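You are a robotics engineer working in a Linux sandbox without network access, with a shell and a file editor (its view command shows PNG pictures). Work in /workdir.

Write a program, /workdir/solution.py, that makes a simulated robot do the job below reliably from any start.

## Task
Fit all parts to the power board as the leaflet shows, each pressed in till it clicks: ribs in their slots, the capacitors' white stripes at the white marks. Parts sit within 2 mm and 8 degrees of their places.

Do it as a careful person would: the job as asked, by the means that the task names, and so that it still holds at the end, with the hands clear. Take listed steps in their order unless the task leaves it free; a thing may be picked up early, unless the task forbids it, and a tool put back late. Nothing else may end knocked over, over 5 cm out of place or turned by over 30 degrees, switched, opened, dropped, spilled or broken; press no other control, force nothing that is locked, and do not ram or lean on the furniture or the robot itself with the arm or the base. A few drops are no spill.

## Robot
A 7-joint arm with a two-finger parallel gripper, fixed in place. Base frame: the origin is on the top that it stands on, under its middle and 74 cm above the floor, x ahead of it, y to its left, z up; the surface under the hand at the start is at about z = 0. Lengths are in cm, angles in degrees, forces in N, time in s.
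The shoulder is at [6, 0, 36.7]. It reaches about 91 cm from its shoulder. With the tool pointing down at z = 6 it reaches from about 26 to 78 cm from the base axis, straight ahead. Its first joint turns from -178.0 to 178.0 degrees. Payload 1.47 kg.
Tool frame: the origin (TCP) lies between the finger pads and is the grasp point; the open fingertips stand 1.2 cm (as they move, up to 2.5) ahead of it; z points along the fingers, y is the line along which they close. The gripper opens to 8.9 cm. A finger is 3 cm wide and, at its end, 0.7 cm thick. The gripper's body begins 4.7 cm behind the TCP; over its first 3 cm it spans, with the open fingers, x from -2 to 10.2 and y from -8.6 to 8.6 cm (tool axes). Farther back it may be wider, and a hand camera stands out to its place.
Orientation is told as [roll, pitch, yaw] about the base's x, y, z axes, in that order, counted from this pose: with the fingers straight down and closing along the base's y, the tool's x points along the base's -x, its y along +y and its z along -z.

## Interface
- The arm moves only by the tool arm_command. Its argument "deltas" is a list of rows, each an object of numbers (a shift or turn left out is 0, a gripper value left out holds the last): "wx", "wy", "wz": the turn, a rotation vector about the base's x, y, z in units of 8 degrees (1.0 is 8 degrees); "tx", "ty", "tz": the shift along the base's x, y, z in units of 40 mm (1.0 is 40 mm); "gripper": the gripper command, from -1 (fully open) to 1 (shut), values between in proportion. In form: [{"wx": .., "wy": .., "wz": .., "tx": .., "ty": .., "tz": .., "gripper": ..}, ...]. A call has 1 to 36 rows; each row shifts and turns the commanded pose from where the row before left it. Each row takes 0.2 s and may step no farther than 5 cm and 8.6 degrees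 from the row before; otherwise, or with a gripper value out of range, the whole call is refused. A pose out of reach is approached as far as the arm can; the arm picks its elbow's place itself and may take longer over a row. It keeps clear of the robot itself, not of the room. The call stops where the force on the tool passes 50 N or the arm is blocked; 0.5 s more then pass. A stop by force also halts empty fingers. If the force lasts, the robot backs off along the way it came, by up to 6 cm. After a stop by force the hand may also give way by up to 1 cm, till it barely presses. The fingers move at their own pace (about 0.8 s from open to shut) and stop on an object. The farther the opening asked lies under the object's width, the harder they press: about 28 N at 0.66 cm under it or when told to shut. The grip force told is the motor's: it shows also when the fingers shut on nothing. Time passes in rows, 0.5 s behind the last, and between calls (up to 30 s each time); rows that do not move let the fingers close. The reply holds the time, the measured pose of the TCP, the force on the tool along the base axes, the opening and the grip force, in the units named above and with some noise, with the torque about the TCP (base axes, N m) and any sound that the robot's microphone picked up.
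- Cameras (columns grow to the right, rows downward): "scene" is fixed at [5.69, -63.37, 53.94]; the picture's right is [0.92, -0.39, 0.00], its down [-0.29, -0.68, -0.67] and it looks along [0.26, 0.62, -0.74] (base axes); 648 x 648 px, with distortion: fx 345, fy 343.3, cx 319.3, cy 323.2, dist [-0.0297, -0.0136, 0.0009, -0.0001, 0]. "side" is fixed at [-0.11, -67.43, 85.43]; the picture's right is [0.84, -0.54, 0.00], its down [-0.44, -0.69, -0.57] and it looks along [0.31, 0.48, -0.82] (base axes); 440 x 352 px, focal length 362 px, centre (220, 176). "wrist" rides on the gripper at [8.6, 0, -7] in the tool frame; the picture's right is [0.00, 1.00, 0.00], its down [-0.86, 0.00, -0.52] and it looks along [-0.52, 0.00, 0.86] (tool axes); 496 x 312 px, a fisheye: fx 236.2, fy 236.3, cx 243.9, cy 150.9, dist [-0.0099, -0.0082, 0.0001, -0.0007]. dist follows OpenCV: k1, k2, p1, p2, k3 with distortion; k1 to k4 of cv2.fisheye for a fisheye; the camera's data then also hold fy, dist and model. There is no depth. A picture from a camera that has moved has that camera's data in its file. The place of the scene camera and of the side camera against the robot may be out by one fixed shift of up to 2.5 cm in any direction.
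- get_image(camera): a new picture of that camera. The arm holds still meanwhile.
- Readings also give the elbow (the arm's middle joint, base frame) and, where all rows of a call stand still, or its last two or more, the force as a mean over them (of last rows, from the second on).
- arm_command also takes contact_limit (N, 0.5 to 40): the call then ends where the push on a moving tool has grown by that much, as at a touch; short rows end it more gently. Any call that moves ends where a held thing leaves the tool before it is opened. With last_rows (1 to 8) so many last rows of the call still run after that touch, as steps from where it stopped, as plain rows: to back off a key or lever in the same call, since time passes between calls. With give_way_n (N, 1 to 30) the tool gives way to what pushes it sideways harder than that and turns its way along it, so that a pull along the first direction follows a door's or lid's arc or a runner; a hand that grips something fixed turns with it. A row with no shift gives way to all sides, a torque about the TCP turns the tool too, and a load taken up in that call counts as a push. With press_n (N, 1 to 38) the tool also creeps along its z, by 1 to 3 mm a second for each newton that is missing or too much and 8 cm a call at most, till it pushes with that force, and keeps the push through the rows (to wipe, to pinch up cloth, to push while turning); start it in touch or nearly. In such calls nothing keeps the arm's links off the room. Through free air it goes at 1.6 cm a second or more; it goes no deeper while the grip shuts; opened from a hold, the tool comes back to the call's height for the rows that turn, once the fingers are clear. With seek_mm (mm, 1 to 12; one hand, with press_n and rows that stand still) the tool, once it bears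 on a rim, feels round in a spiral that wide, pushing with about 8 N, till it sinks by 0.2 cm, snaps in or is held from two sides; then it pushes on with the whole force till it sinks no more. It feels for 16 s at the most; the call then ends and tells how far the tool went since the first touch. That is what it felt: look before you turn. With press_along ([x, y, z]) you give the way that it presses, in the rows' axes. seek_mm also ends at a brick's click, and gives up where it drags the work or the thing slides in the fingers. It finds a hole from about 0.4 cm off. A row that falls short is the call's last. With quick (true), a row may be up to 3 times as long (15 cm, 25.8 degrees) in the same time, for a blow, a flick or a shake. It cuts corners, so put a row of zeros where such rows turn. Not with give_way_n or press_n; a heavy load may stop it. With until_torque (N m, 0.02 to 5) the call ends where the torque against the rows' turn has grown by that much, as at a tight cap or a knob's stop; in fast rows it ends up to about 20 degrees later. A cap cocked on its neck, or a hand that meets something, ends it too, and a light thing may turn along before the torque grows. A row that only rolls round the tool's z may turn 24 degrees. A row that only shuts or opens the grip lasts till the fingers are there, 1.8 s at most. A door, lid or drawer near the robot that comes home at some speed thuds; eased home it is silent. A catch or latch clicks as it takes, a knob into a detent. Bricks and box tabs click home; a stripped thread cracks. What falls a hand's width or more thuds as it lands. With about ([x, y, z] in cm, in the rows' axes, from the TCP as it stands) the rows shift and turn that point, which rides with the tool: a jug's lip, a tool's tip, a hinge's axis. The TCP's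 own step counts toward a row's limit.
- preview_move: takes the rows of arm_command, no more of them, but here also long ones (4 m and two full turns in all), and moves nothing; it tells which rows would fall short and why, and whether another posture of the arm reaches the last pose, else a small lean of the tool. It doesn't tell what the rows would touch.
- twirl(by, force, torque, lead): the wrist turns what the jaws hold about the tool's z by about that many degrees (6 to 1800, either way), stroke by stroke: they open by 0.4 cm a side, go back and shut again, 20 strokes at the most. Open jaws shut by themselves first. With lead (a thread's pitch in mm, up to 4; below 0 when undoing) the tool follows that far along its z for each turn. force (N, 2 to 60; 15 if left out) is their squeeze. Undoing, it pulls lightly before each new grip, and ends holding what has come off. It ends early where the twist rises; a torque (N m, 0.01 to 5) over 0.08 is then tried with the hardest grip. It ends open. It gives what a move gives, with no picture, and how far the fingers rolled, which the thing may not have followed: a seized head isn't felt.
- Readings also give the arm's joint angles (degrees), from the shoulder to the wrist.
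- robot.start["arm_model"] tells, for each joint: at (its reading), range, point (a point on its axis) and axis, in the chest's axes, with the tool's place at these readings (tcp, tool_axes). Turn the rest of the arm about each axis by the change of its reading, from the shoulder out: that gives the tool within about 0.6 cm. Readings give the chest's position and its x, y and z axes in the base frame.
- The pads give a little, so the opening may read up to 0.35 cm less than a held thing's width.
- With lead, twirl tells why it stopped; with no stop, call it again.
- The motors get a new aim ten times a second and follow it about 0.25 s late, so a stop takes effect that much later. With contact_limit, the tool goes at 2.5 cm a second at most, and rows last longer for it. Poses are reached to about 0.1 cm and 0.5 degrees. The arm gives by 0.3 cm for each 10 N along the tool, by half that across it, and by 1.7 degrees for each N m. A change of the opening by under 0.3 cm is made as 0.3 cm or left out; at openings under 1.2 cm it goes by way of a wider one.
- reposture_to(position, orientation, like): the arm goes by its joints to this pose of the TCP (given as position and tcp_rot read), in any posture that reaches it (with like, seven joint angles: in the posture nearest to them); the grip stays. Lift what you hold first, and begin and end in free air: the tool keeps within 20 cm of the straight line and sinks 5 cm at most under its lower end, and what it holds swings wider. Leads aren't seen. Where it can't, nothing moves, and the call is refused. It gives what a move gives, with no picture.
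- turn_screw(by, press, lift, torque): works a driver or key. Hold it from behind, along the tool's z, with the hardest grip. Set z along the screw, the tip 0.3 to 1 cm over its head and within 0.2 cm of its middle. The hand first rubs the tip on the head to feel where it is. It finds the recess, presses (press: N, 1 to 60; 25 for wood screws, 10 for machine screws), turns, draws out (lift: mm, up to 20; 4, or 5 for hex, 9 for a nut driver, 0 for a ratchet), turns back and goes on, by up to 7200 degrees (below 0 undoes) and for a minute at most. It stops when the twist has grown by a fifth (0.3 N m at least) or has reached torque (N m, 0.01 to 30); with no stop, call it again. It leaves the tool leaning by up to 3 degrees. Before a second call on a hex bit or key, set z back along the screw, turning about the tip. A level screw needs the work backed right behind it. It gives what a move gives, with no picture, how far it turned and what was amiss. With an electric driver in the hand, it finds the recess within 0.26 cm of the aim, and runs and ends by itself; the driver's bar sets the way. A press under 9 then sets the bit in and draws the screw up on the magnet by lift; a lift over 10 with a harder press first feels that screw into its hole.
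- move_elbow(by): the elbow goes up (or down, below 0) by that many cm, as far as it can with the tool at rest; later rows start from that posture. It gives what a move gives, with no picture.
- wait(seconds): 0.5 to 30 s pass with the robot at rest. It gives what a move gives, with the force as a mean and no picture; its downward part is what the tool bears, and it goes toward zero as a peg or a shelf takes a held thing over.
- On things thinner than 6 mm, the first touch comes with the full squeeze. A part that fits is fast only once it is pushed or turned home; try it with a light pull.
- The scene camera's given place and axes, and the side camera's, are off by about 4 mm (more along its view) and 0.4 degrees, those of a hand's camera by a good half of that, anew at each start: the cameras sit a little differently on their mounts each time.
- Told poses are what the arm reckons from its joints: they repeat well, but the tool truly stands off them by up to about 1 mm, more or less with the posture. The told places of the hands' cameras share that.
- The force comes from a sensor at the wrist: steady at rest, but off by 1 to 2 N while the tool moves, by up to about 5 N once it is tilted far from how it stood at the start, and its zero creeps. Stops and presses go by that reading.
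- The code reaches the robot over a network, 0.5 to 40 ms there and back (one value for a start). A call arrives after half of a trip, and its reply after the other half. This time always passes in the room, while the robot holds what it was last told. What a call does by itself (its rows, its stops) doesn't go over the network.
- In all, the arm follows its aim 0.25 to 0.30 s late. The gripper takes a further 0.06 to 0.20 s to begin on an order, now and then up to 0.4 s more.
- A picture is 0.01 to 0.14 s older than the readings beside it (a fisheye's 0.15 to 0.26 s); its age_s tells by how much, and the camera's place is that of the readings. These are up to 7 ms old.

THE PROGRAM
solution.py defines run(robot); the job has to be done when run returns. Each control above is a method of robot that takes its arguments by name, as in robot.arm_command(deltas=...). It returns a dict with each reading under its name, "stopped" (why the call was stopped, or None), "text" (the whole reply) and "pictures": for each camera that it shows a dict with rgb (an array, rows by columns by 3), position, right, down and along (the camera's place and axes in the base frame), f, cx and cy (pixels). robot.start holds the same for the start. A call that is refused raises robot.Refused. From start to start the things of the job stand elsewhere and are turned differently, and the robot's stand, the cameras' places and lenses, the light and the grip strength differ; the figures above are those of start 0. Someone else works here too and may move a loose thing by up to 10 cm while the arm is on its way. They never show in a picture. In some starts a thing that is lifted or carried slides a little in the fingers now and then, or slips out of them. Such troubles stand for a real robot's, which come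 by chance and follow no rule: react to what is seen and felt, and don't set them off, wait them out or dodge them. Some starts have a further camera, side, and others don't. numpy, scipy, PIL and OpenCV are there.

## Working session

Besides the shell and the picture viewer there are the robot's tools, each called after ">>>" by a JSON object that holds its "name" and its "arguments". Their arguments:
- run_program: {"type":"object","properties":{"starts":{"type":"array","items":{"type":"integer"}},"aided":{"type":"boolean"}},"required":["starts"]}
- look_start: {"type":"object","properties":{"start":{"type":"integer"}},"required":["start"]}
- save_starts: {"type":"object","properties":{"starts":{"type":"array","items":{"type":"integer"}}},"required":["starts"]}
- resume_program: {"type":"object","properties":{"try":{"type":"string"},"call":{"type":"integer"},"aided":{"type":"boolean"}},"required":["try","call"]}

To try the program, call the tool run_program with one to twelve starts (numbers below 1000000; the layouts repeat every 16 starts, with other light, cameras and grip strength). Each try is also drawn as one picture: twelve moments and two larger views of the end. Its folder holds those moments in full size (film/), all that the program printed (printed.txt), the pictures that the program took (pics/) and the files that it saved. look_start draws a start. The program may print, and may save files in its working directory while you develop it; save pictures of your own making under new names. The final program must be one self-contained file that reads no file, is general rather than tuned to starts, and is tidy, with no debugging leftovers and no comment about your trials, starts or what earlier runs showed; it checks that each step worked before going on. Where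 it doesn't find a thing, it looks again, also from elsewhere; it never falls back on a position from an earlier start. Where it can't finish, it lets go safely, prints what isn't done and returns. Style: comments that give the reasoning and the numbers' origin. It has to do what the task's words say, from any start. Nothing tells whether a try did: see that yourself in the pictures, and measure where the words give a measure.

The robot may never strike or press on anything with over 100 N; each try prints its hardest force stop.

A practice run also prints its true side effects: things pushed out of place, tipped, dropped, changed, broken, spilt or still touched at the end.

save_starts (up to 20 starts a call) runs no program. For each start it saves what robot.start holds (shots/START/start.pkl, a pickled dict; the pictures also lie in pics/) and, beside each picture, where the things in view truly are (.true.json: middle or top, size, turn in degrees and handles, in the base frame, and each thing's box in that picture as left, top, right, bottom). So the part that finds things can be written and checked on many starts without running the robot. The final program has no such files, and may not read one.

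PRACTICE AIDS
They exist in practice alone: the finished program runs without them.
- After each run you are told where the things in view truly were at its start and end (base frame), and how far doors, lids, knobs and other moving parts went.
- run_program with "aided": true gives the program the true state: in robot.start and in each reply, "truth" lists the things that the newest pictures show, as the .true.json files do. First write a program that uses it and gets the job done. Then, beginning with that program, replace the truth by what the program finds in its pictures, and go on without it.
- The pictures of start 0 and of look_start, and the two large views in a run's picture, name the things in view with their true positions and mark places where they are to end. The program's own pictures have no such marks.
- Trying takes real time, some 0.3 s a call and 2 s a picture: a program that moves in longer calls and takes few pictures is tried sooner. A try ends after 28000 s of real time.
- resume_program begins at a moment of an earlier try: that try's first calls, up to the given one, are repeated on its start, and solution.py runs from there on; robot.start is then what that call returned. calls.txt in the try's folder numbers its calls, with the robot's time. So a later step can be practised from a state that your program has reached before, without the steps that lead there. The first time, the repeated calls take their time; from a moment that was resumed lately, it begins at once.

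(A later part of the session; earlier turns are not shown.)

```bash
cd /workdir/dev; cat src/00_head.py src/30_arm.py
```

```text
"""Fit the fifteen parts to the power board, in the leaflet's order.

Everything is found by laying solid models over the hand camera's pictures. A part that
lies on its side is taken with a leaning hand, stood up, and taken anew from above; then
it is set into its socket by sight and touch and pressed till it clicks.
Lengths are in cm, angles in degrees, forces in N. A pose is a 4 x 4 matrix.
"""
import functools
import itertools

import cv2
import numpy as np
from scipy import ndimage
from scipy.spatial.transform import Rotation

X, Y, Z = np.eye(3)
DOWN = np.diag([-1.0, 1.0, -1.0])       # the tool's axes at roll = pitch = yaw = 0


class Trouble(Exception):
    """A step didn't work out; the caller looks again and tries another way."""


class Moved(Trouble):
    """A thing isn't where it was last seen."""


# ---------------------------------------------------------------------------- poses

def turn(axis, degrees):
    """The rotation matrix about a unit axis."""
    return cv2.Rodrigues(np.radians(degrees) * np.asarray(axis, float))[0]


def pose(at=(0, 0, 0), rotation=None, yaw=0.0):
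    T = np.eye(4)
    T[:3, :3] = turn(Z, yaw) if rotation is None else rotation
    T[:3, 3] = at
    return T


def inverse(T):
    return pose(-T[:3, :3].T @ T[:3, 3], T[:3, :3].T)


def carry(T, points):
    return np.asarray(points, float) @ T[:3, :3].T + T[:3, 3]


def shifted(T, by):
    return pose(T[:3, 3] + by, T[:3, :3])


def nudged(T, step):
    """T shifted by step[:3] and turned about its own origin by step[3:] (radians)."""
    return pose(T[:3, 3] + step[:3], cv2.Rodrigues(np.asarray(step[3:], float))[0] @ T[:3, :3])


def offset(A, B):
    """The step that nudges B to A."""
    return np.r_[A[:3, 3] - B[:3, 3], Rotation.from_matrix(A[:3, :3] @ B[:3, :3].T).as_rotvec()]


def apart(A, B):
    """Distance and angle between two poses."""
    step = offset(A, B)
    return np.linalg.norm(step[:3]), np.degrees(np.linalg.norm(step[3:]))


def unit(v):
    return v / np.maximum(np.linalg.norm(v, axis=-1, keepdims=True), 1e-9)


def heading(v):
    return np.degrees(np.arctan2(v[1], v[0]))


def between(a, b):
    """The angle between two directions."""
    return np.degrees(np.arccos(np.clip(np.sum(unit(a) * unit(b), -1), -1, 1)))


def lean(v):
    return between(v, Z)


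def across(a, b):
    """The distance between two places, as seen from above."""
    return np.linalg.norm(np.subtract(a, b)[..., :2], axis=-1)


def levelled(T):
    return pose(T[:3, 3] * [1, 1, 0], yaw=heading(T[:3, 0]))


CORNERS = np.array(list(itertools.product((-1.0, 1.0), repeat=3)))
QUARTER_TURNS = np.round(Rotation.create_group("O").as_matrix())    # the 24 of a cube


# ------------------------------------------------------------------------------ arm

WIDEST = 8.88
CAMERA = pose((8.6, 0, -7), np.array([[0, 1, 0], [-0.8568, 0, -0.5156], [-0.5156, 0, 0.8568]]).T)


def tip_reach(opening):
    """How far the fingertips stand ahead of the TCP: they swing on links (from pictures)."""
    return np.interp(opening, (0, 1.3, 2.2, 3.1, 4.4, 6.7, WIDEST), (2.43, 2.53, 2.53, 2.48, 2.37, 1.96, 1.23))


def finger_solids(inner, outer):
    """The space that the fingers sweep between two openings, in the tool frame."""
    tip = max(tip_reach(inner), tip_reach(outer))
    return [box(1.5, (s * inner / 2, s * (outer / 2 + thick)), (tip - back, tip - front), BLACK)
            for s in (-1, 1) for thick, front, back in ((0.68, 0, 1.7), (1.3, 1.7, 4.2))]


def bulk_solids(opening):
    """The four links and the body's front; then body, wrist and camera (from the scene camera)."""
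    links = [box(1.6, (s * opening / 2, s * (opening / 2 + out)), z, BLACK)
             for s in (-1, 1) for out, z in ((2.6, (-3.4, -1.5)), (4.2, (-7.5, -3.4)))]
    return [*links, box(2.5, 5.5, (-8, -4.7), WHITE), box(3.7, 5.2, (-18, -8), WHITE), box(3.7, 3.7, (-26, -18), WHITE),
            box((-5.4, -2.5), 1.7, (-12.5, -8), BLACK), box((3.7, 8), 1, (-13, -8.5), BLACK),
            box(1.6, 1.6, (-2.6, 0.3), BLACK).placed(CAMERA)]


def carry_all(poses, points):
    """Points (n x 3) under each of many poses (m x 4 x 4)."""
    return points @ np.swapaxes(poses[:, :3, :3], 1, 2) + poses[:, None, :3, 3]


@functools.lru_cache(maxsize=None)
def hand_points(inner, outer):
    return skin(finger_solids(inner, outer), 0.6), skin(bulk_solids(outer), 2.0)


class Room:
    """A map of the height of everything: of solids, and of ground that is a coarser such map.
    What is clear of it can also go straight up."""

    CELL, SPAN = 0.15, 105

    def __init__(self, solids, ground=np.zeros((1, 1))):
        size = round(2 * self.SPAN / self.CELL)
        self.maps = {0: cv2.resize(np.float32(ground), (size, size), interpolation=cv2.INTER_NEAREST)}
        for solid in solids:
            i, j = self.cells(carry(solid.T, CORNERS * solid.half))
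            window = np.s_[i.min():i.max() + 1, j.min():j.max() + 1]
            x, y = (np.mgrid[window] + 0.5) * self.CELL - self.SPAN
            drop, _ = solid.hit((x, y, 200.0), np.float32(-Z).reshape(3, 1, 1))
            np.maximum(self.maps[0][window], 200 - drop, out=self.maps[0][window])

    def cells(self, points):
        return [np.clip(((points[..., k] + self.SPAN) / self.CELL).astype(int), 0, len(self.maps[0]) - 1)
                for k in (0, 1)]

    def height(self, points, within=0.0):
        """The greatest height within that distance of each point."""
        n = int(round(within / self.CELL))
        if n not in self.maps:
            self.maps[n] = cv2.dilate(self.maps[0], np.ones((2 * n + 1, 2 * n + 1), np.uint8))
        return self.maps[n][tuple(self.cells(points))]

    def clear(self, poses, points, beside, below):
        placed = carry_all(poses, points)
        return np.all(placed[..., 2] >= self.height(placed, beside) + below, 1)

    def takes_hand(self, tools, inner, outer, margin):
        """Which tool poses keep the fingers a margin off everything, and the rest further."""
        fingers, bulk = hand_points(round(inner, 1), round(outer, 1))
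        ok = self.clear(tools, fingers, margin, max(0.17, 0.7 * margin))
        ok[ok] = self.clear(tools[ok], bulk, 0.45 + margin, 0.35 + margin)
        return ok

    def takes_arm(self, joints):
        """joints: the places of the seven joints, for many postures. A link's radius is 5.5."""
        share = np.linspace(0, 1, 6)[:, None, None, None]
        ends = joints[:, [3, 4, 6]]
        along = ends[:, :2] * share + ends[:, 1:] * (1 - share)
        return np.all(along[..., 2] >= self.height(along, 5.5) + 6.5, (0, 2))


def turns(axis, degrees):
    return Rotation.from_rotvec(np.radians(degrees)[..., None] * axis).as_matrix()


class Chain:
    """The arm's kinematics. Stretched upright, its joints turn about z, y, z, y, z, y, z."""

    def __init__(self, start):
        model, chest = start["arm_model"], pose(start["chest position"], np.array(start["chest axes"]).T)
        self.zero = np.array(model["at"])
        self.points = carry(chest, model["point"])
        self.axes = unit(np.array(model["axis"]) @ chest[:3, :3].T)
        self.tool = chest @ pose(model["tcp"], Rotation.from_matrix(np.array(model["tool_axes"]).T).as_matrix())
        tools, joints = self.forward(np.zeros((1, 7)))
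        self.upright, (self.shoulder, elbow, wrist) = tools[0], joints[0, [1, 3, 4]]
        self.upper, self.fore, self.hand = elbow - self.shoulder, wrist - elbow, tools[0, :3, 3] - wrist
        # Ten degrees inside the ranges; further where the arm would be straight or fold on itself.
        self.low, self.high = np.array(model["range"]).T + [[10], [-10]]
        self.low[3], self.high[3], self.low[4], self.high[4] = 32, 153, -140, 140

    def forward(self, postures):
        """The tool's pose and the joints' places for each posture."""
        T, joints = np.tile(np.eye(4), (len(postures), 1, 1)), []
        for point, axis, angle in zip(self.points, self.axes, (postures - self.zero).T):
            joints.append(carry_all(T, point[None])[:, 0])
            T[:, :3, :3] = T[:, :3, :3] @ turns(axis, angle)
            T[:, :3, 3] = joints[-1] - T[:, :3, :3] @ point
        return T @ self.tool, np.stack(joints, 1)

    def postures(self, tool, step=4.0):
        """All postures that reach a pose, for the last joint taken in steps.

        That joint fixes the wrist's place, whose distance fixes the elbow's bend; the
        forearm must then be square to the sixth axis, which leaves two solutions.
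        """
        q7 = np.tile(np.arange(self.low[6], self.high[6], step), 2)
        R6 = tool[:3, :3] @ self.upright[:3, :3].T @ turns(Z, -q7)
        span = tool[:3, 3] - R6 @ self.hand - self.shoulder
        a, b = np.linalg.norm(self.upper), np.linalg.norm(self.fore)
        bend = (np.sum(span ** 2, 1) - a * a - b * b) / (2 * a * b)
        q4 = np.degrees(np.arccos(np.clip(bend, -1, 1))) + heading(self.upper[::-2]) - heading(self.fore[::-2])
        local = turns(Y, -q4) @ self.upper + self.fore
        span6 = np.einsum("nji,nj->ni", R6, span)
        ratio = local[:, 2] / np.hypot(span6[:, 0], span6[:, 2])
        branch = np.repeat([1, -1], len(q7) // 2)
        q6 = np.degrees(branch * np.arccos(np.clip(ratio, -1, 1)) - np.arctan2(span6[:, 0], span6[:, 2]))
        R5 = R6 @ turns(Y, -q6)
        span5 = np.einsum("nji,nj->ni", R5, span)
        q5 = heading(local.T) - heading(span5.T)
        R3 = R5 @ turns(Z, -q5) @ turns(Y, -q4)
        q1, q3 = np.degrees(np.arctan2(R3[:, 1, 2], R3[:, 0, 2])), np.degrees(np.arctan2(R3[:, 2, 1], -R3[:, 2, 0]))
        q2, mirrored = lean(R3[:, :, 2]), np.abs(q3) > 90
        q = np.stack([q1 + 180 * mirrored, np.where(mirrored, -q2, q2), q3 + 180 * mirrored, q4, q5, q6, q7], 1)
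        q = (q + 180) % 360 - 180
        return q[(np.abs(bend) < 1) & (np.abs(ratio) < 1) & np.all((q >= self.low) & (q <= self.high), 1)]

    def best(self, tool, room, near=None, step=4.0):
        """The easiest posture for a pose and its cost, or (None, inf)."""
        q = self.postures(tool, step)
        if not len(q):
            return None, np.inf
        joints = self.forward(q)[1]
        cost = np.where(room.takes_arm(joints), np.sum((q[:, [2, 4]] / [90, 90]) ** 2, 1), np.inf)
        cost += 3 * (room.height(joints[:, 3], 11) > joints[:, 3, 2])       # the elbow needs room to move, too
        cost += np.sum(((q[:, [3, 5, 6]] - [95, 45, 0]) / [60, 100, 165]) ** 4, 1)
        # Keep the elbow from behind the base, and leave it some bend in hand to lift the tool.
        cost += np.maximum(-25 - q[:, 1], 0) / 15 + np.maximum(np.abs(q[:, 3] - 93) - 53, 0) / 7
        if near is not None:
            cost += np.abs(q - near).max(1) / 100
        return q[cost.argmin()] if np.isfinite(cost.min()) else None, cost.min()


def line(A, B, pace=4.5, swing=8.0):
    """Poses from after A to B, a row apart."""
    distance, angle = apart(B, A)
    n = max(1, int(np.ceil(max(distance / pace, angle / swing))))
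    return np.array([nudged(A, offset(B, A) * k / n) for k in range(1, n + 1)])


class Arm:
    """Moves the hand. aim: the commanded pose. load: points of what it holds (tool frame).
    clicks: how many the microphone has heard. zero: what the force sensor reads in free air."""

    def __init__(self, robot):
        self.robot, self.chain = robot, Chain(robot.start)
        self.opening, self.load, self.clicks, self.dice = WIDEST, None, 0, np.random.default_rng(0)
        self.note(robot.start)
        self.aim, self.zero = self.tool, self.force

    def note(self, reply):
        turned = Rotation.from_euler("xyz", reply["tcp_rot"], degrees=True).as_matrix()
        self.tool, self.joints = pose(reply["position"], turned @ DOWN), np.array(reply["joint angles"])
        self.width = reply["gripper_width"]
        self.force = np.array(reply.get("mean force", reply["contact_force"]))
        self.clicks += any(row.startswith("heard") and ("snap" in row or "click" in row)
                           for row in reply["text"].splitlines())
        self.stopped, self.short = reply["stopped"], "out of reach" in reply["text"]

    def follow(self, poses, rest=0, **options):
        """Go through poses a row each, then rest for some rows; tells why it was stopped."""
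        grip = float(np.clip(1 - 2 * self.opening / WIDEST, -1, 1))
        steps = [offset(B, A) / np.repeat([4, np.radians(8)], 3) for A, B in zip([self.aim, *poses], poses)]
        rows = [dict(zip(("tx", "ty", "tz", "wx", "wy", "wz"), map(float, step)), gripper=grip) for step in steps]
        rows += [{"gripper": grip}] * rest
        for first in range(0, len(rows), 36):
            self.note(self.robot.arm_command(deltas=rows[first:first + 36], **options))
            due = [self.aim, *poses[:first + 36]][-1]
            if self.short and not self.stopped and np.any(np.greater(apart(self.tool, due), (0.3, 1.5))):
                self.stopped = "the arm falls short"
            if self.stopped:
                break
        self.aim = self.tool if self.stopped or "press_n" in options else due
        return self.stopped

    def glide(self, target, pace=4.5, **options):
        return self.follow(line(self.aim, target, pace), **options)

    def settle(self, target):
        """Correct what is off by more than the arm's own steps allow (0.12 cm, 0.5 degrees)."""
        for _ in range(3):
            error = offset(self.tool, target)
            off = np.abs(error) > np.repeat([0.085, np.radians(0.45)], 3)
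            if not off.any():
                break
            self.aim = nudged(target, np.where(off, error, offset(self.aim, target)))
            self.must(self.glide(target, rest=1))

    def set_opening(self, opening):
        self.opening = min(opening, WIDEST)
        self.follow([], rest=1)

    def press(self, force, **options):
        """Push down gently, giving way sideways so that a part can follow its socket."""
        force = float(np.clip(self.zero[2] + force, 1, 38))
        return self.follow([], rest=6, press_n=force, press_along=[0, 0, -1], give_way_n=1, **options)

    def bear_down(self, force, lowest):
        """Push straight down till a click, or up to a force, or till the tool is as low as that.

        The arm gives by 1 cm for 13 N and creeps outward by half as much, which would tip a
        part over. So it goes in steps that allow for this, each making good the last one's
        drift and yielding by 1 cm for 30 N from the side.
        """
        start, clicks = self.tool, self.clicks
        down = -Z - 0.5 * unit((start[:3, 3] - self.chain.shoulder) * [1, 1, 0])
        for _ in range(20):
            felt = self.force - self.zero
            if self.clicks > clicks or felt[2] > force or self.tool[2, 3] < lowest:
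                break
            step = offset(start, self.tool) * [0.7, 0.7, 0, 0.7, 0.7, 0.7]
            step[:3] += felt * [0.7, 0.7, 0] / 30 + down * np.clip((force - felt[2]) / 25, 0.15, 0.4)
            if self.follow([nudged(self.aim, step)], rest=2):
                break
        self.glide(self.tool, pace=1.0, rest=1)

    @staticmethod
    def must(stopped):
        if stopped:
            raise Trouble(stopped)

    def free(self, tools, room, margin):
        widths = (self.width, self.width) if self.load is not None else sorted((self.width, self.opening))
        ok = room.takes_hand(tools, *widths, margin)
        return ok.all() and (self.load is None or room.clear(tools, self.load, margin, margin).all())

    def climb(self, tool, posture, room):
        """The way up from a pose: (clearance of hand and load, pose, posture) every 2 cm.
        Where the arm would fold or stretch too far it also leads outward or inward."""
        points = np.vstack([*hand_points(2.0, 2.0)] + ([] if self.load is None else [self.load]))
        way = [(carry(tool, points)[:, 2].min(), tool, posture)]
        while way[-1][0] < 30:
            clearance, tool, posture = way[-1]
            easier = unit((tool[:3, 3] - self.chain.shoulder) * [1, 1, 0]) * np.sign(posture[3] - 90)
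            for aside in (0, 1, 2.5, 4):
                higher = shifted(tool, 2 * Z + aside * easier)
                reached = self.nearest(higher, posture, 35)
                if reached is not None and (not aside or self.free(line(tool, higher, 1.0), room, 0.15)):
                    way.append((clearance + 2, higher, reached))
                    break
            else:
                break
        return way

    def travel(self, target, room, lifts=4):
        """Go to a pose: up, across as low as is safe (what slips out falls less far), down."""
        goal, _ = self.chain.best(target, room, self.joints, step=1.0)
        if goal is None:
            raise Trouble("out of reach")
        ways = self.climb(self.aim, self.joints, room), self.climb(target, goal, room)
        for height in (1.5, 3.5, 6.5, 9.5, 14, 20, 30):
            up, down = (way[:1 + sum(step[0] < height for step in way)] for way in ways)
            (_, start, first), (_, end, last) = up[-1], down[-1]
            lift, sink = [step[1] for step in up[1:]], [step[1] for step in down[-2::-1]]
            straight = self.nearest(end, first, 45)
            if straight is not None and np.abs(straight - last).max() < 25:
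                if self.free(line(start, end, 1.0, 2.0), room, 1.0):
                    # The arm follows late, so it waits a row at each corner.
                    return self.must(self.follow(lift + lift[-1:] + [*line(start, end), end] + sink, rest=1))
            route = self.route(first, last, room, tries=0 if height < 6 else 30 if height < 30 else 150)
            if route:
                if lift or self.load is None and abs(self.width - self.opening) > 0.3:
                    self.must(self.follow(lift, rest=1))
                if all(self.swing(posture, room) for posture in route):
                    return self.must(self.follow([*line(self.aim, end)] + sink, rest=1))
                if lifts:
                    return self.travel(target, room, lifts - 1)
                break
        if not lifts or ways[0][-1][0] >= 30:
            raise Trouble("no free way")
        # Near the ends of its joints the robot may still find a way up that climb doesn't.
        self.glide(shifted(self.tool, 4 * Z), pace=1.0, rest=1)
        self.aim = self.tool
        return self.travel(target, room, lifts - 1)

    def nearest(self, tool, posture, within):
        """The posture that rows would lead to from a given one, if one is within so many degrees."""
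        q = self.chain.postures(tool, step=1.0)
        change = np.linalg.norm(q - posture, axis=1)
        return q[change.argmin()] if len(q) and change.min() < within else None

    def sweep(self, first, last):
        return self.chain.forward(np.linspace(first, last, int(np.abs(last - first).max() / 2) + 2))

    def passes(self, first, last, room):
        tools, joints = self.sweep(first, last)
        return room.takes_arm(joints).all() and self.free(tools, room, 1.2)

    def route(self, first, last, room, tries):
        """Postures to pass on a free way. Where the tool would dip or swing wide on the direct
        one, some are tried at random beside it, the nearest first."""
        if self.passes(first, last, room):
            return [last]
        if not (self.passes(first, first, room) and self.passes(last, last, room)):
            return None
        for spread in np.linspace(5, 25, 150)[:tries]:
            shares = np.sort(self.dice.uniform(0.1, 0.9, (1 + (spread > 12), 1)), 0)
            aside = spread * self.dice.normal(size=7) * [0.5, 1, 0.5, 1, 0.5, 1, 0.3]
            stops = [first, *np.clip(first + shares * (last - first) + aside, self.chain.low, self.chain.high), last]
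            if all(self.passes(a, b, room) for a, b in zip(stops, stops[1:])):
                return stops[1:]
        return None

    def swing(self, posture, room, depth=0):
        """Go by the joints; in halves where the robot would find the tool's way too curved. The arm
        picks its elbow's place itself, so the way is checked anew; tells whether it was still free."""
        if not self.passes(self.joints, posture, room):
            return False
        tools, _ = self.sweep(self.joints, posture)
        places = tools[:, :3, 3]
        astray = np.linalg.norm(places - np.linspace(places[0], places[-1], len(places)), axis=1).max()
        if depth >= 3 or astray < 15 and places[:, 2].min() > min(places[0, 2], places[-1, 2]) - 3:
            angles = Rotation.from_matrix(tools[-1, :3, :3] @ DOWN).as_euler("xyz", degrees=True)
            try:
                self.note(self.robot.reposture_to(position=places[-1].tolist(), orientation=angles.tolist(),
                                                  like=posture.tolist()))
                self.aim = self.tool if self.stopped else tools[-1]
                self.must(self.stopped)
                return True
            except self.robot.Refused as refusal:
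                if depth >= 3:
                    raise Trouble(str(refusal)) from refusal
        return self.swing((self.joints + posture) / 2, room, depth + 1) and self.swing(posture, room, depth + 1)
```

```bash
cd /workdir/dev; cat src/55_plan.py
```

```text
# ------------------------------------------------------------------------- planning

@functools.lru_cache(maxsize=None)
def grasps_of(kind):
    """The ways to hold a kind of part: the tool's poses in its frame, the widths, and costs.

    Both pads must bear, well inside their edges, on the widest thing between them. A wide
    patch near the part's middle holds best; pins and blades are a last resort.
    """
    points, found = skin(kind.solids, 0.2), []
    inset = 0.03 if kind in CARDS else 0.15     # a card that lies flat has no more to offer
    for closing, first, extra in ((X, Z, 0), (Z, X, 1.5), (Y, Z, 0))[:3 - (kind is CAPACITOR)]:
        for angle in range(0, 360, 15):
            ahead = turn(closing, angle) @ first
            R = np.array([np.cross(closing, ahead), closing, ahead]).T
            x, y, z = (points @ R).T
            for side, deep in itertools.product(np.linspace(-1.2, 1.2, 5), np.arange(-1.5, 2.2, 0.2)):
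                within = np.minimum(np.minimum(1.5 - np.abs(x - side), deep - z), z - deep + 3.8)
                if within.max() < 0.2:
                    continue
                faces = y[within > -0.12].min(), y[within > -0.12].max()
                patches = [np.c_[x, z][(within > inset) & (np.abs(y - face) < 0.04)] for face in faces]
                if min(map(len, patches)) < 4:
                    continue
                hold, middles = min(np.sqrt(p.var(0).sum()) for p in patches), [p.mean(0) for p in patches]
                if hold > 0.22 and across(*middles) < 0.6:
                    width, middle = faces[1] - faces[0], np.mean(middles, 0)
                    G = pose(R @ (side, np.mean(faces), deep - tip_reach(width)), R)
                    cost = extra + 0.6 / hold + 0.2 * np.linalg.norm(middle) + 0.4 * abs(side - middle[0])
                    found += [(G @ pose(yaw=flip), round(width, 1), cost) for flip in (0, 180)]
    return tuple(np.array(column) for column in zip(*found))


def roll_of(part):
    """The turn about its axis that brings a lying capacitor's y up."""
    return pose(yaw=heading(part.T[2, :2]) - 90 if part.kind is CAPACITOR else 0)


def grasps_on(part):
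    """A capacitor is round: lying, it's held about level; on end, from any side."""
    G, widths, costs = grasps_of(part.kind)
    if part.kind is not CAPACITOR:
        return G, widths, costs
    if abs(part.T[2, 2]) < 0.9:
        spins = [(roll_of(part) @ pose(yaw=yaw), abs(yaw) / 20) for yaw in (0, -20, 20)]
    else:
        steep = G[:, 2, 2] * np.sign(part.T[2, 2]) < (-0.8 if part.T[2, 2] > 0 else -0.4)
        G, widths, costs = G[steep], widths[steep], costs[steep]
        spins = [(pose(yaw=yaw), 0) for yaw in range(0, 180, 15)]
    return (np.vstack([spin @ G for spin, _ in spins]), np.tile(widths, len(spins)),
            np.hstack([costs + extra for _, extra in spins]))


MARGINS = (0, 0.1, 0.25, 0.4, 0.6)      # the arm and a fit are each good to about 0.1


def tightness(margins):
    """What it costs to work with so little room."""
    return np.interp(margins, MARGINS, (1e3, 2.5, 0.9, 0.3, 0))


def opening_for(width, margin):
    return width + 2 * margin + 0.3


def margins_at(room, tools, widths):
    """The widest margin that the hand keeps at each pose, opened by as much; 0 for none."""
    kept = np.zeros(len(tools))
    for width in np.unique(widths):
        left = np.flatnonzero(widths == width)
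        for margin in MARGINS[1:]:
            left = left[room.takes_hand(tools[left], width, opening_for(width, margin), margin)]
            kept[left] = margin
    return kept


def way_out(tool):
    """The steepest way up along which the pads keep their distance from a part's sides."""
    return unit(Z - tool[2, 1] * tool[:3, 1])


def rise_from(part, tool):
    """The shift that takes the fingertips from a grasp to 1.2 cm over the part."""
    tips = carry(tool, hand_points(2.0, 2.0)[0])[:, 2].min()
    return max(3, carry(part.T, part.kind.points)[:, 2].max() + 1.2 - tips) * way_out(tool)


class Move:
    """A grasp G (the tool in the part's frame) with its margin, and the goal that it serves."""

    def __init__(self, cost, part, G, width, margin, goal):
        self.cost, self.part, self.G, self.width, self.margin, self.goal = cost, part, G, width, margin, goal


class Slide:
    """The shut fingers go from one pose to another, having come down opened so far; the thing ends over foot."""

    def __init__(self, first, last, opening, foot):
        self.first, self.last, self.opening, self.end = first, last, opening, foot + 1.5 * Z


class Planner:
    """Chooses grasps and goals. failed: tool poses at which a grasp has gone wrong."""

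    def __init__(self, bench):
        self.bench, self.chain, self.failed = bench, bench.arm.chain, []

    def effort(self, tool, room):
        posture, cost = self.chain.best(tool, room, step=8.0)
        if posture is not None and posture[3] > 130:    # a folded arm must also be able to rise
            cost = max(cost, self.chain.best(shifted(tool, 5 * Z), room, step=8.0)[1])
        return cost / 2

    def next_move(self, part, socket, without=()):
        """Into the socket if it stands upright; else stand it up; else lay it where that can be done."""
        room = self.bench.room(without=(part, *without))
        move = self.seat(part, socket, room) if lean(part.T[:3, 2]) < 20 else None
        if move is None:
            move = self.choose(part, self.stands(part, room), room, base=4)
        return self.lay_aside(part, room) if move is None or move.cost > 13 and self.lay_aside(part, room) else move

    def seat(self, part, socket, room):
        seat = self.bench.places[BOARD] @ socket.seat
        seats = [Goal(seat @ pose(yaw=yaw), 0, BOARD, socket, True) for yaw in (0, 180)[:1 + part.kind.twofold]]
        return self.choose(part, seats, room, steepest=31)

    def parkings(self, part, hold, origin):
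        """Goals at which a part that is in the hand can be got rid of, its old place first."""
        room, grasp = self.bench.room(), (inverse(hold)[None], np.round([self.bench.arm.width], 1), np.zeros(1))
        part.T = self.bench.arm.tool @ hold
        for goals in itertools.chain([[origin], self.stands(part, room)], self.beds(part, room)):
            move = self.choose(part, goals, room, grasps=grasp)
            if move:
                yield move.goal

    def lay_aside(self, part, room):
        moves = [self.choose(part, goals, room, base=8) for goals in self.beds(part, room)]
        return min(filter(None, moves), key=lambda move: move.cost, default=None)

    def stands(self, part, room):
        """Places to stand a part up. A capacitor is too unsteady on its pins without a ring round it."""
        if part.kind is not CAPACITOR:
            return [Goal(pose(spot + part.kind.half[2] * Z, yaw=yaw), cost / 2)
                    for spot, cost in self.bench.spots(room) for yaw in range(0, 360, 30)]
        goals = []
        for fixture, place in self.bench.places.items():
            for socket in fixture.sockets:
                seat = place @ socket.seat
                empty = room.height(seat[:3, 3], 1.0) < seat[2, 3] - 1 and across(seat[:3, 3], part.T[:3, 3]) > 1
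                if socket.kind is CAPACITOR and empty:
                    above = [pose(seat[:3, 3] + 3 * Z, turn(Z, yaw) @ DOWN) for yaw in (0, 120, 240)]
                    cost = min(5, *(self.effort(tool, room) for tool in above)) + 4 * (fixture is BOARD)
                    goals += [Goal(seat @ pose(yaw=yaw), cost, fixture, socket) for yaw in range(0, 360, 24)]
        return goals

    def beds(self, part, room):
        """For each side that a part can lie on, places where a leaning hand can take it up.
        On the table a card is too thin for that, so it's laid on top of a ring nest."""
        spots = self.bench.spots(room)
        if part.kind in CARDS and RING_BLOCK in self.bench.places:
            spots = [(carry(self.bench.places[RING_BLOCK] @ ring.floor, CAPACITOR.depth * Z), 0)
                     for ring in RING_BLOCK.sockets if ring.kind is CAPACITOR]
        on_rib = 1.5 * (part.kind.rib is not None)
        sides = [(turn(X, 90), 0), (turn(X, -90), on_rib), (turn(Y, 90), 1.5), (turn(Y, -90), 1.5)]
        for R, extra in sides[:2] if part.kind in (CHOKE, *CARDS) else sides:
            goals, height = [], -(part.kind.points @ R[2]).min()
            for (spot, cost), yaw in itertools.product(spots, range(0, 360, 15 if part.kind in CARDS else 45)):
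                T = pose(spot + height * Z, turn(Z, yaw) @ R)
                leaning = pose(T[:3, 3] + 1.7 * Z, turn(Z, heading(T[:3, 2])) @ turn(Y, 58) @ DOWN)
                if not spot[2] or room.takes_hand(leaning[None], 5.1, 6, 0.25)[0]:
                    goals.append(Goal(T @ inverse(roll_of(part)), extra + cost / 2 + self.effort(leaning, room)))
            yield goals

    def push(self, foot, room):
        """The easiest push that brings a wedged thing out on to the open table, or None."""
        bench, out = self.bench, unit((foot - self.chain.shoulder) * [1, 1, 0])
        cheapest, push = 14, None
        for far, yaw in itertools.product((5, 7.5, 10, 13), range(0, 360, 10)):
            way = turn(Z, yaw) @ X
            track = foot + np.outer(np.linspace(1.5, far, 12), way)
            if room.height(track, 0.9).any() or not bench.table[plan_cell(track[-1] + 5 * way)]:
                continue
            cramped = 2 * sum(room.height(track[-1], within) > 0 for within in (2, 3, 4))
            for height, spin, slant in itertools.product((0.8, 1.3, 1.8), (90, 270), (0, -20, 20, -40, 40)):
                R = turn(np.cross(Z, out), slant) @ turn(Z, yaw + spin) @ DOWN
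                tools = np.array([pose(foot + along * way + height * Z - tip_reach(0) * R[:, 2], R)
                                  for along in np.linspace(-4.4, far - 2.2, 20)])
                cost = cramped + far / 5 + height + abs(slant) / 40
                if cost < cheapest and room.takes_hand(tools, 0, 0, 0.25).all():
                    cost += max(self.effort(tools[n], room) for n in (0, -1))
                    if cost < cheapest:
                        cheapest, push = cost, Slide(tools[0], tools[-1], 0, track[-1])
        return push

    def drag(self, foot, room):
        """For a thing too far off for a proper grasp: a pinch with the very fingertips, as deep
        as they reach and however askew, that drags it nearer. Or None."""
        inward = heading(self.chain.shoulder - foot)
        ways = [far * turn(Z, inward + yaw) @ X for far in (12, 8, 5) for yaw in (0, -25, 25, -50, 50)]
        ways = [way for way in ways if not room.height(np.linspace(foot + way / 3, foot + way, 9), 3).any()]
        if across(foot, self.chain.shoulder) < 65:
            return None
        for deep, opening, yaw, slant in itertools.product((1.2, 0.6, 0, -0.6, -1.2, -1.8), (WIDEST, 6.5),
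                                                           (0, -15, 15, -30, 30), (45, 52, 58, 64)):
            R = turn(Z, inward + yaw) @ turn(Y, slant) @ DOWN
            tips = foot + deep * unit(R[:, 2] * [1, 1, 0]) + (1.5 * R[2, 0] + 0.4) * Z      # a finger is 3 wide
            first = pose(tips - tip_reach(0) * R[:, 2], R)
            for way in ways if self.effort(first, room) < 5 else ():
                last = shifted(first, way + 0.2 * Z)
                tools = np.array([first, *line(first, last, 1.0)])
                if room.takes_hand(tools, 0, opening, 0.25).all() and self.effort(last, room) < 5:
                    return Slide(first, last, opening, foot + way)
        return None

    def choose(self, part, goals, room, steepest=70, base=0, grasps=None):
        """The cheapest move to one of the goals (which all lean alike), or None."""
        if not goals:
            return None
        G, widths, costs = grasps or grasps_on(part)
        leans = [lean(-(T @ G)[:, :3, 2]) for T in (part.T, goals[0].T)]
        able = (leans[0] < 70) & (leans[1] < steepest) & (np.abs((part.T @ G)[:, 2, 1]) < 0.65)
        costs = base + costs + (leans[0] / 60) ** 2 + (leans[1] / 10 if steepest < 45 else (leans[1] / 45) ** 2)
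        G, widths, costs = G[able], widths[able], costs[able]
        tools = part.T @ G
        margins = margins_at(room, tools, widths)
        for n in np.flatnonzero((margins > 0) & (np.abs(tools[:, 2, 1]) > 0.1)):
            path = line(tools[n], shifted(tools[n], 3 * way_out(tools[n])), 1.0)
            margins[n] = min(margins[n], margins_at(room, path, np.full(len(path), widths[n])).min())
        costs += tightness(margins)
        for tool in self.failed:
            near = np.linalg.norm(tools[:, :3, 3] - tool[:3, 3], axis=1) < 2.5
            costs += 2 * (near & (np.einsum("nij,ij->n", tools[:, :3, :3], tool[:3, :3]) > 2.88))
        # Grasps that point the same way cost the arm about the same.
        ways = np.unique(np.round(G[:, :3, :3], 2).reshape(-1, 9) + 0.0, axis=0, return_inverse=True)[1].ravel()
        for way in np.unique(ways[margins > 0]):
            same = np.flatnonzero(ways == way)
            costs[same] += self.effort(tools[same[costs[same].argmin()]], room)
        best = Move(100, *[None] * 5)
        for goal in sorted(goals, key=lambda goal: goal.cost):
            left, tried = np.flatnonzero(costs + goal.cost < best.cost), set()
            totals = costs[left] + goal.cost + tightness(margins_at(room, goal.T @ G[left], widths[left]))
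            for total, n in sorted(zip(totals, left)):
                if total < best.cost and ways[n] not in tried:
                    tried.add(ways[n])
                    total += self.effort(goal.T @ G[n], room)
                    if total < best.cost:
                        best = Move(total, part, G[n], widths[n], margins[n], goal)
        return best if best.part else None
```

```bash
cd /workdir/dev; cat src/60_hand.py
```

```text
# ------------------------------------------------------------------------- handling

class Hand:
    """Takes, carries, sets down and presses. hold: the held part's pose in the tool frame.
    doubt: by how much its height may be off, once it has slid. origin: where it was taken from."""

    def __init__(self, bench):
        self.bench, self.arm, self.eye = bench, bench.arm, bench.eye
        self.part = self.hold = self.width = self.doubt = self.origin = None

    def holds(self):
        return self.part is not None and self.arm.width > 0.5 * self.width

    def last_look(self, part):
        """The shift to where the part is seen from just over it; it may have been moved meanwhile."""
        view, others = self.eye.snap(), self.bench.solids(without=part)
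        matches = watching([view], part.kind, part.T, others, 0.05, 0.6)
        if not matches:
            return 0 * Z
        fit = align(matches, part.T, CLOSING_IN, (part.T, UNTURNED))
        shift, aside = weighed(view, part.T[:3, 3], fit.T[:3, 3], np.diag([0.15, 0.15, 0.04]) ** 2)
        # A part in its place gives a share under 0.55 and lies under 0.4 aside. One that
        # has been found there again after such a doubt just shows badly from here.
        lenience = 0.15 * part.doubted
        if fit.share > 0.6 + lenience or fit.edges < 0.38 - lenience or aside > 0.45 + lenience:
            part.doubted += 1
            raise Moved("it isn't where it was")
        standing = part.kind in TERMINALS and lean(part.T[:3, 2]) < 20
        if standing and screws_seen([view], part.kind, fit.T, others) < -0.05:
            raise Trouble("it stands on its head")
        return shift * [1, 1, 0]

    def grasp(self, move):
        arm, bench, part = self.arm, self.bench, move.part
        tool = part.T @ move.G
        rise = rise_from(part, tool)
        arm.opening = opening_for(move.width, move.margin)
        arm.travel(shifted(tool, rise), bench.room())
        part.T = shifted(part.T, self.last_look(part))
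        tool = part.T @ move.G
        arm.must(arm.glide(shifted(tool, 0.8 * rise), rest=1))
        part.studied = False
        if arm.glide(tool, pace=0.5, contact_limit=6, rest=1):
            raise Trouble("the fingers met something")
        arm.settle(tool)
        arm.set_opening(0)
        if abs(arm.width - move.width) > 0.3 + 0.03 * move.width:
            gripped = arm.width
            arm.set_opening(max(opening_for(move.width, move.margin), gripped + 0.4))
            raise Trouble(f"the grip is {gripped:.2f} wide, not {move.width:.2f}")
        # The pads centre it and square it up; what is off in their plane stays so.
        planned, axis = inverse(move.G), move.G[2, :3] * (part.kind is CAPACITOR)
        off = offset(inverse(arm.tool) @ part.T, planned)
        bench.parts.remove(part)
        self.part, self.width, self.doubt = part, arm.width, 0
        self.set_hold(nudged(planned, off * [1, 0, 1, 0, 1, 0] + np.r_[0, 0, 0, axis * (axis @ off[3:])]))

    def take(self, move):
        arm, part = self.arm, move.part
        self.grasp(move)
        self.origin = self.bench.nest_at(part.T[:3, 3], [part.kind]) or Goal(part.T)
        self.origin.T = part.T
        limit = 35 if self.origin.fixture is BOARD else 14      # a socket grips, and the board is fixed
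        arm.must(arm.glide(shifted(arm.aim, 2.4 * Z), pace=0.4, contact_limit=limit, rest=1))

    def set_hold(self, hold):
        self.hold, self.arm.load = hold, carry(hold, self.part.kind.points)

    def check_hold(self, view):
        """See how the part sits in the fingers: it may have slid down or tipped in the pads' plane.
        A single picture easily mistakes how it's tipped, so only a clear gain counts for that."""
        if not self.holds():
            raise Trouble("it has slipped out")
        kind, tool = self.part.kind, self.arm.tool
        T, axes, up = tool @ self.hold, tool[:3, :3], way_out(tool)
        matches = watching([view], kind, T, self.bench.solids(), 0.05, 2.4)
        starts = [shifted(T, -slide * up) for slide in (0, 0.7, 1.4, 2.1)]
        fit = min((align(matches, start, CLOSING_IN, (start, UNTURNED)) for start in starts),
                  key=lambda fit: fit.left + 0.5 * np.sum(np.cross(up, (fit.T - T)[:3, 3]) ** 2))
        tipped = align(matches, fit.T, CLOSING_IN, (fit.T, belief([0.5, 0.5, 0.5, 0.05, 15, 0.05], axes)))
        rotation = T[:3, :3]
        if apart(tipped.T, T)[1] > 10 and tipped.left < 0.8 * fit.left:
            fit, rotation = tipped, tipped.T[:3, :3]
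        gripped = axes @ np.diag([0.12, 0.02, 0.12]) ** 2 @ axes.T
        shift, aside = weighed(view, T[:3, 3], fit.T[:3, 3], gripped)
        slide = weighed(view, T[:3, 3], fit.T[:3, 3], 3 * gripped + np.outer(up, up))[0]
        slid = aside > 0.28 and slide @ up < -0.25
        # A slide must explain the picture clearly better than any shift at the old height does.
        as_high = belief([0.2, 0.2, 0.005, 0.05, 0.05, 0.05])
        mistaken = slid and fit.left > 0.88 * align(matches, T, CLOSING_IN, (T, as_high)).left
        # A card shows only its edge, which tells less than the look before the grasp did.
        if fit.share < FITS + 0.12 and not mistaken and (slid or kind not in CARDS):
            self.set_hold(inverse(tool) @ pose(T[:3, 3] + (slide if slid else shift), rotation))
            self.doubt = max(self.doubt, 0.4 * slid)

    def check_socket(self, view, goal):
        """The goal as this picture shows it, which cancels the arm's own error at this posture."""
        place, at = self.bench.places[goal.fixture], goal.socket.floor[:3, 3]
        near = Model(goal.fixture.frame + [solid for socket in goal.fixture.sockets
                                           if across(socket.floor[:3, 3], at) < 7.5 for solid in socket.solids])
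        others = self.bench.solids(without=goal.fixture) + moved(self.part.kind.solids, self.arm.tool @ self.hold)
        match = Match(view, near, place, others, slack=1)
        steady = belief([0.15, 0.15, 0.03, 0.05, 0.05, 0.3])
        fit, other = (align([match], T, CLOSING_IN[1:], (T, steady), edges_only=True)
                      for T in (place, match.slid_into_place(place, 0.8)))
        fit = other if other.edges > fit.edges + 0.04 else fit
        if goal.fixture is not BOARD and fit.edges < 0.3:       # in its place it gives over 0.4
            raise Moved("the block isn't where it was")
        T = fit.T @ inverse(place) @ goal.T
        return shifted(goal.T, (T - goal.T)[:3, 3] * [1, 1, 0])

    def approach(self, goal):
        """Bring the part down on its goal till it touches; gives the goal's pose as seen from there."""
        arm, room = self.arm, self.bench.room()
        rim = goal.socket.kind.depth if goal.socket else 0
        arm.travel(shifted(goal.T, (rim + 1.5) * Z) @ inverse(self.hold), room)
        for _ in range(3):
            view, before, arm.zero = self.eye.snap(), self.hold, arm.force
            self.check_hold(view)
            T = self.check_socket(view, goal) if goal.socket else goal.T
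            shift, tip = apart(self.hold, before)
            if shift < 0.3 and tip < 4:
                break
            arm.must(arm.glide(shifted(T, (rim + 1.5) * Z) @ inverse(self.hold), rest=1))
        if not room.takes_hand((T @ inverse(self.hold))[None], self.width, self.width + 0.3, 0)[0]:
            raise Trouble("the way it sits in the fingers leaves them no room")
        over = shifted(T, (rim + 0.5) * Z) @ inverse(self.hold)
        if not arm.glide(over, pace=0.4, contact_limit=4, rest=1):
            arm.settle(over)
            arm.glide(shifted(arm.aim, -(rim + 1.3) * Z), pace=0.15, contact_limit=3)
        if not self.holds():
            raise Trouble("it has slipped out")
        return T

    def height_over(self, T):
        return (self.arm.tool @ self.hold)[2, 3] - T[2, 3]

    def works_in(self, T, force, width):
        """Whether a part that has touched a socket gets inside: pushed straight, else by feeling
        round, width mm wide. Inside, it rests on the catch, at most 0.7 over its seat."""
        arm, clicks, touched = self.arm, self.arm.clicks, self.height_over(T)
        arm.press(force)
        low_enough = np.clip(touched - 0.3, 0.4 - self.doubt, 0.72 + self.doubt)
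        inside = arm.clicks > clicks or self.height_over(T) < low_enough
        if not inside:
            sank = "sank" in (arm.press(force, seek_mm=width) or "")
            inside = arm.clicks > clicks or self.height_over(T) < (1.0 if sank else 0.72) + self.doubt * sank
        arm.press(1)
        return inside

    def enter(self, goal):
        """Bring the part into its socket or nest, or on to the table; gives the goal's true pose.
        A block stands loose, and a hard push or a wide spiral would drag it along."""
        arm, kind = self.arm, self.part.kind
        for force, width in ((14, 3), (14, 5), (14, 7)) if goal.final else ((6, 2), (6, 3), (6, 3)):
            T = self.approach(goal)
            # It touches too early if it has slid down in the fingers unseen.
            self.doubt = np.clip(self.height_over(T) - kind.depth, self.doubt, 0.8)
            if not goal.final and self.height_over(T) < (0.7 if goal.socket else 2.5):
                return T
            if goal.socket and self.works_in(T, force, width):
                return T
            arm.must(arm.glide(shifted(arm.aim, (kind.depth + 1 - self.height_over(T)) * Z), pace=0.5))
        raise Trouble("it doesn't go down there")

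    def set_down(self, goal):
        part = self.part
        part.T = self.enter(goal)
        # A part that was misread touches down too early or too late. What stands flat stays
        # as it's put; a capacitor may lean in its nest, and anything may roll.
        part.sure &= abs(self.height_over(part.T)) < 0.3
        part.studied = part.sure and goal.T[2, 2] > 0.99 and part.kind is not CAPACITOR
        part.doubted = 0
        self.let_go()

    def let_go(self):
        """Open as far as there is room, and rise."""
        arm, rise = self.arm, 5 * way_out(self.arm.tool)
        if self.part:
            rise = rise_from(self.part, arm.tool)
            margin = margins_at(self.bench.room(), arm.tool[None], np.round([arm.width], 1))[0]
            arm.set_opening(opening_for(arm.width, margin))
            self.bench.parts.append(self.part)
        self.part = arm.load = None
        arm.glide(shifted(arm.aim, rise), pace=0.8, rest=1)

    def insert(self, goal):
        """Into the board's socket, and home. At 25 to 33 N a part slides in the grip; what
        needs more is pressed with the fingertips."""
        arm, part, clicks = self.arm, self.part, self.arm.clicks
        T = self.enter(goal)
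        if arm.clicks == clicks:
            arm.bear_down(38, (T @ inverse(self.hold))[2, 3] - 0.15)
        part.T = self.bench.places[BOARD] @ goal.socket.seat
        self.let_go()
        if arm.clicks == clicks and not self.press_home(part):
            raise Trouble("it doesn't go home")
        part.socket = goal.socket

    def press_home(self, part):
        """Press on its top with the shut fingertips (a card's edge must lie across their seam).
        Tells whether it's home: it clicks, or its top is felt to be where it belongs."""
        arm, room, clicks = self.arm, self.bench.room(without=[part]), self.arm.clicks
        top = carry(part.T, part.kind.half[2] * Z)
        yaws = (90, 270, 60, 120, 240, 300) if part.kind in CARDS else range(0, 360, 30)
        tools = np.array([pose(top + tip_reach(0) * Z, part.T[:3, :3] @ turn(Z, yaw) @ DOWN) for yaw in yaws])
        costs = tightness(margins_at(room, tools, np.zeros(len(tools))))
        costs += [arm.chain.best(tool, room, arm.joints)[1] for tool in tools]
        tool = tools[costs.argmin()]
        arm.set_opening(0)
        arm.travel(shifted(tool, 1.8 * Z), self.bench.room())
        arm.settle(shifted(tool, 1.8 * Z))
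        arm.zero = arm.force
        there = bool(arm.glide(shifted(arm.aim, -2.2 * Z), pace=0.2, contact_limit=3))
        if there:
            arm.bear_down(42, tool[2, 3] - 0.4)
        home = there and (arm.clicks > clicks or abs(arm.tool[2, 3] - tool[2, 3]) < 0.25)
        arm.glide(shifted(arm.aim, 3 * Z), pace=0.8, rest=1)
        return home

    def slide(self, slide):
        arm = self.arm
        arm.set_opening(slide.opening)
        arm.travel(shifted(slide.first, 5 * Z), self.bench.room())
        if not arm.glide(slide.first, pace=0.5, contact_limit=4, rest=1):
            arm.set_opening(0)
            arm.glide(slide.last, pace=0.5, contact_limit=14, rest=1)
            arm.set_opening(slide.opening)
        back = unit((slide.first - slide.last)[:3, 3]) * (not slide.opening)        # off what has been pushed
        arm.glide(shifted(arm.aim, 6 * Z + back), pace=1.0, rest=1)

    def twist(self, move):
        """Turn a capacitor in its socket."""
        part = move.part
        self.grasp(move)
        part.T = pose(part.T[:3, 3], move.goal.T[:3, :3])
        self.arm.must(self.arm.follow(line(self.arm.aim, part.T @ inverse(self.hold), swing=2), rest=2))
        part.T = move.goal.T
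        self.let_go()
```

```bash
cd /workdir/dev; cat src/70_job.py
```

```text
# ------------------------------------------------------------------------------ job

REACH = 95      # the fingertips get 93 from the shoulder, and a part's end is 2 nearer than its middle


class Job:
    def __init__(self, robot):
        self.arm = Arm(robot)
        self.bench = Bench(self.arm, Eye(self.arm))
        self.planner, self.hand = Planner(self.bench), Hand(self.bench)

    def examine(self, place, radius=9):
        try:
            self.bench.examine(place, radius)
        except Trouble as trouble:
            print("No close look:", trouble)

    def lead(self, kind):
        """The likeliest blob for a kind of part that hasn't been examined, or None."""
        bench, centre = self.bench, self.bench.places[BOARD][:3, 3]
        blobs = [blob for blob in bench.blobs if blob.hue == kind.hue and across(blob.place, centre) < OURS - 2
                 and np.linalg.norm(blob.place - self.arm.chain.shoulder) < REACH
                 and all(across(blob.place, place) > 3 for place in bench.examined)]

        def promise(blob):
            """What lies far off or stands high is more likely another job's; shade in a fixture looks black."""
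            far = across(blob.place, centre)
            foreign = far / 200 + max(far - 44, 0) / 20 + max(blob.place[2] - 3.5, 0) / 10
            shade = blob.hue == "black" and bool(bench.nest_at(blob.place, KINDS) or bench.over_board(blob.place))
            looks = sum(across(blob.place, place) < 3 for place in bench.examined_before)
            return blob.strength - foreign - 0.2 * (shade + looks)

        return max(blobs, default=None, key=promise)

    def wedged(self, kind):
        """Plain blobs for a kind of part that a close look couldn't make out, and that lie against something."""
        bench = self.bench
        return [blob for blob in bench.blobs if blob.hue == kind.hue and blob.strength > 0.4
                and across(blob.place, bench.places[BOARD][:3, 3]) < 40
                and any(across(blob.place, place) < 3 for place in bench.examined)
                and bench.room(without=[blob]).height(blob.place, 3) > 0]

    def shove(self, thing, place):
        """Slide a part or blob to where it can be got at, and look at it anew; tells whether it could."""
        bench, planner = self.bench, self.planner
        room = bench.room(without=[thing] + [blob for blob in bench.blobs if across(blob.place, place) < 2.5])
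        slide = planner.drag(place * [1, 1, 0], room) or planner.push(place * [1, 1, 0], room)
        if slide:
            self.hand.slide(slide)
            bench.parts = [part for part in bench.parts if part is not thing]
            bench.blobs = [blob for blob in bench.blobs if blob is not thing] + [Blob("black", slide.end, 1)]
            self.examine(slide.end)
        return bool(slide)

    def choose(self, socket):
        """The best move towards filling a socket. It looks on while what it knows is awkward."""
        bench, kind, vain, shoves, searches = self.bench, socket.kind, 0, 0, 0
        for _ in range(30):
            parts = [part for part in bench.loose() if part.kind is kind]
            moves = list(filter(None, (self.planner.next_move(part, socket) for part in parts)))
            # What has fallen on the board is in the way, and goes first.
            move = min(moves, default=None,
                       key=lambda m: m.cost + 2 * (not m.part.sure) - 20 * bench.over_board(m.part.T[:3, 3]))
            missing = sum(s.kind is kind for s in BOARD.sockets) - sum(part.kind is kind for part in bench.parts)
            blob = self.lead(kind)
            if not parts and shoves < 2 and any(self.shove(thing, thing.place) for thing in self.wedged(kind)):
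                shoves += 1
            elif missing > 0 and blob and vain < 4 and (move is None or move.cost > 11 and blob.real):
                self.examine(blob.place)
                vain += sum(part.kind is kind for part in bench.loose()) <= len(parts)
            elif move and move.part.studied:
                return move
            elif move:
                move.part.studied = True
                self.examine(move.part.T[:3, 3])
            elif parts:
                return self.make_room(parts, socket)
            elif searches < 2:
                bench.search()
                self.examine(carry(bench.places[BOARD], 4 * Z), 15)
                vain, searches = 0, searches + 1
            else:
                break
        raise Trouble("it's nowhere to be seen")

    def make_room(self, parts, socket):
        """A move that takes a neighbour out of the way of one of these parts."""
        bench = self.bench
        for part in parts:
            place = part.T[:3, 3]
            dubious = [blob for blob in bench.blobs if across(blob.place, place) < 6 or blob.strength < 0.3]
            move = self.planner.next_move(part, socket, dubious)
            if move:
                return move
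            for other in sorted(bench.loose(), key=lambda other: across(other.T[:3, 3], place))[1:]:
                if across(other.T[:3, 3], place) < 9 and self.planner.next_move(part, socket, [other]):
                    move = self.planner.lay_aside(other, bench.room(without=[other]))
                    if move:
                        return move
        if not any(self.shove(part, part.T[:3, 3]) for part in parts):
            self.examine(parts[0].T[:3, 3])
        raise Trouble("the fingers can't get at it")

    def fill(self, socket):
        """Move after move till the socket holds its part; gives that part."""
        hand, stuck = self.hand, 0
        for _ in range(20):
            move = None
            try:
                move = self.choose(socket)
                hand.take(move)
                if move.goal.final:
                    hand.insert(move.goal)
                    return move.part
                hand.set_down(move.goal)
            except Trouble as trouble:
                print(f"{socket.kind.name}: {trouble}")
                stuck += move is None
                if stuck > 3:
                    break
                if move:
                    self.recover(move, isinstance(trouble, Moved))
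        raise Trouble(f"the {socket.kind.name} can't be fitted")

    def empty_hand(self):
        """Put what is held where it's safe, let go, and rise."""
        arm, hand, part = self.arm, self.hand, self.hand.part
        if hand.holds():
            arm.glide(shifted(arm.tool, 2 * Z), pace=0.5, contact_limit=10, rest=1)
            for goal in itertools.islice(self.planner.parkings(part, hand.hold, hand.origin), 3):
                try:
                    hand.set_down(goal)
                except Trouble as trouble:
                    print("Can't put it there:", trouble)
                if not hand.holds():
                    break
            else:
                arm.glide(shifted(arm.tool, -arm.tool[2, 3] * Z), pace=0.5, contact_limit=3)
        if hand.part:
            part.T = arm.tool @ hand.hold
            part.T[2, 3] = self.bench.room().height(part.T[:3, 3]) + part.kind.half.min()
        hand.let_go()

    def recover(self, move, moved):
        """Empty the hand and look at what has become of the part; at the whole table,
        if a block may have been moved."""
        bench, part, held = self.bench, move.part, self.hand.part
        touched = not part.studied
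        if touched or not moved:
            self.planner.failed.append((self.hand.origin.T if held else part.T) @ move.G)
        self.empty_hand()
        part.sure, part.studied = part.sure and not touched, False
        self.examine(part.T[:3, 3], 12.5)
        if moved and (held or part not in bench.parts and bench.nest_at(part.T[:3, 3], [part.kind])):
            bench.search()

    def align_stripe(self, part):
        """Check a seated capacitor's stripe against the mark, and turn it if it's over 3.5 degrees off."""
        bench, seat = self.bench, part.T
        for _ in range(4):
            try:
                part.T = bench.read_stripe(part)
                if apart(part.T, seat)[1] < 3.5:
                    return
                move = self.planner.seat(part, part.socket, bench.room(without=[part]))
                if move:
                    self.hand.twist(move)
            except Trouble as trouble:
                print("capacitor:", trouble)
                self.hand.let_go()

    def inspect(self):
        """See that every part is still home; feel for those that don't show it plainly."""
        bench, views = self.bench, []
        for place in carry(bench.places[BOARD], [(-5, 0, 4), (5, 0, 4), (0, 0, 4)]):
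            views.append(bench.eye.look_at(place, bench.room(), views, distances=(22, 27)))
        for part in [part for part in bench.parts if part.socket]:
            fit = bench.refit(part, views, 0.3)
            doubtful = fit.share > FITS + 0.15 or apart(fit.T, part.T)[0] > 0.3 or lean(fit.T[:3, 2]) > 3
            if doubtful and not self.hand.press_home(part):
                part.socket, part.sure, part.studied = None, False, False

    def empty_sockets(self):
        return [socket for socket in BOARD.sockets if all(part.socket is not socket for part in self.bench.parts)]

    def run(self):
        self.bench.survey()
        for _ in range(3):
            for socket in self.empty_sockets():
                part = self.fill(socket)
                if part.kind is CAPACITOR:
                    self.align_stripe(part)
            self.inspect()
            if not self.empty_sockets():
                break

    def finish(self):
        """Leave the hand empty and clear, and tell what isn't done."""
        self.empty_hand()
        self.arm.glide(shifted(self.arm.aim, 8 * Z))
        left = [socket.kind.name for socket in self.empty_sockets()]
        print("Not fitted: " + ", ".join(left) if left else "All parts are fitted.")


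def run(robot):
    job = Job(robot)
    try:
        job.run()
    except (Trouble, robot.Refused) as trouble:
        print("Stopped:", trouble)
    job.finish()
```

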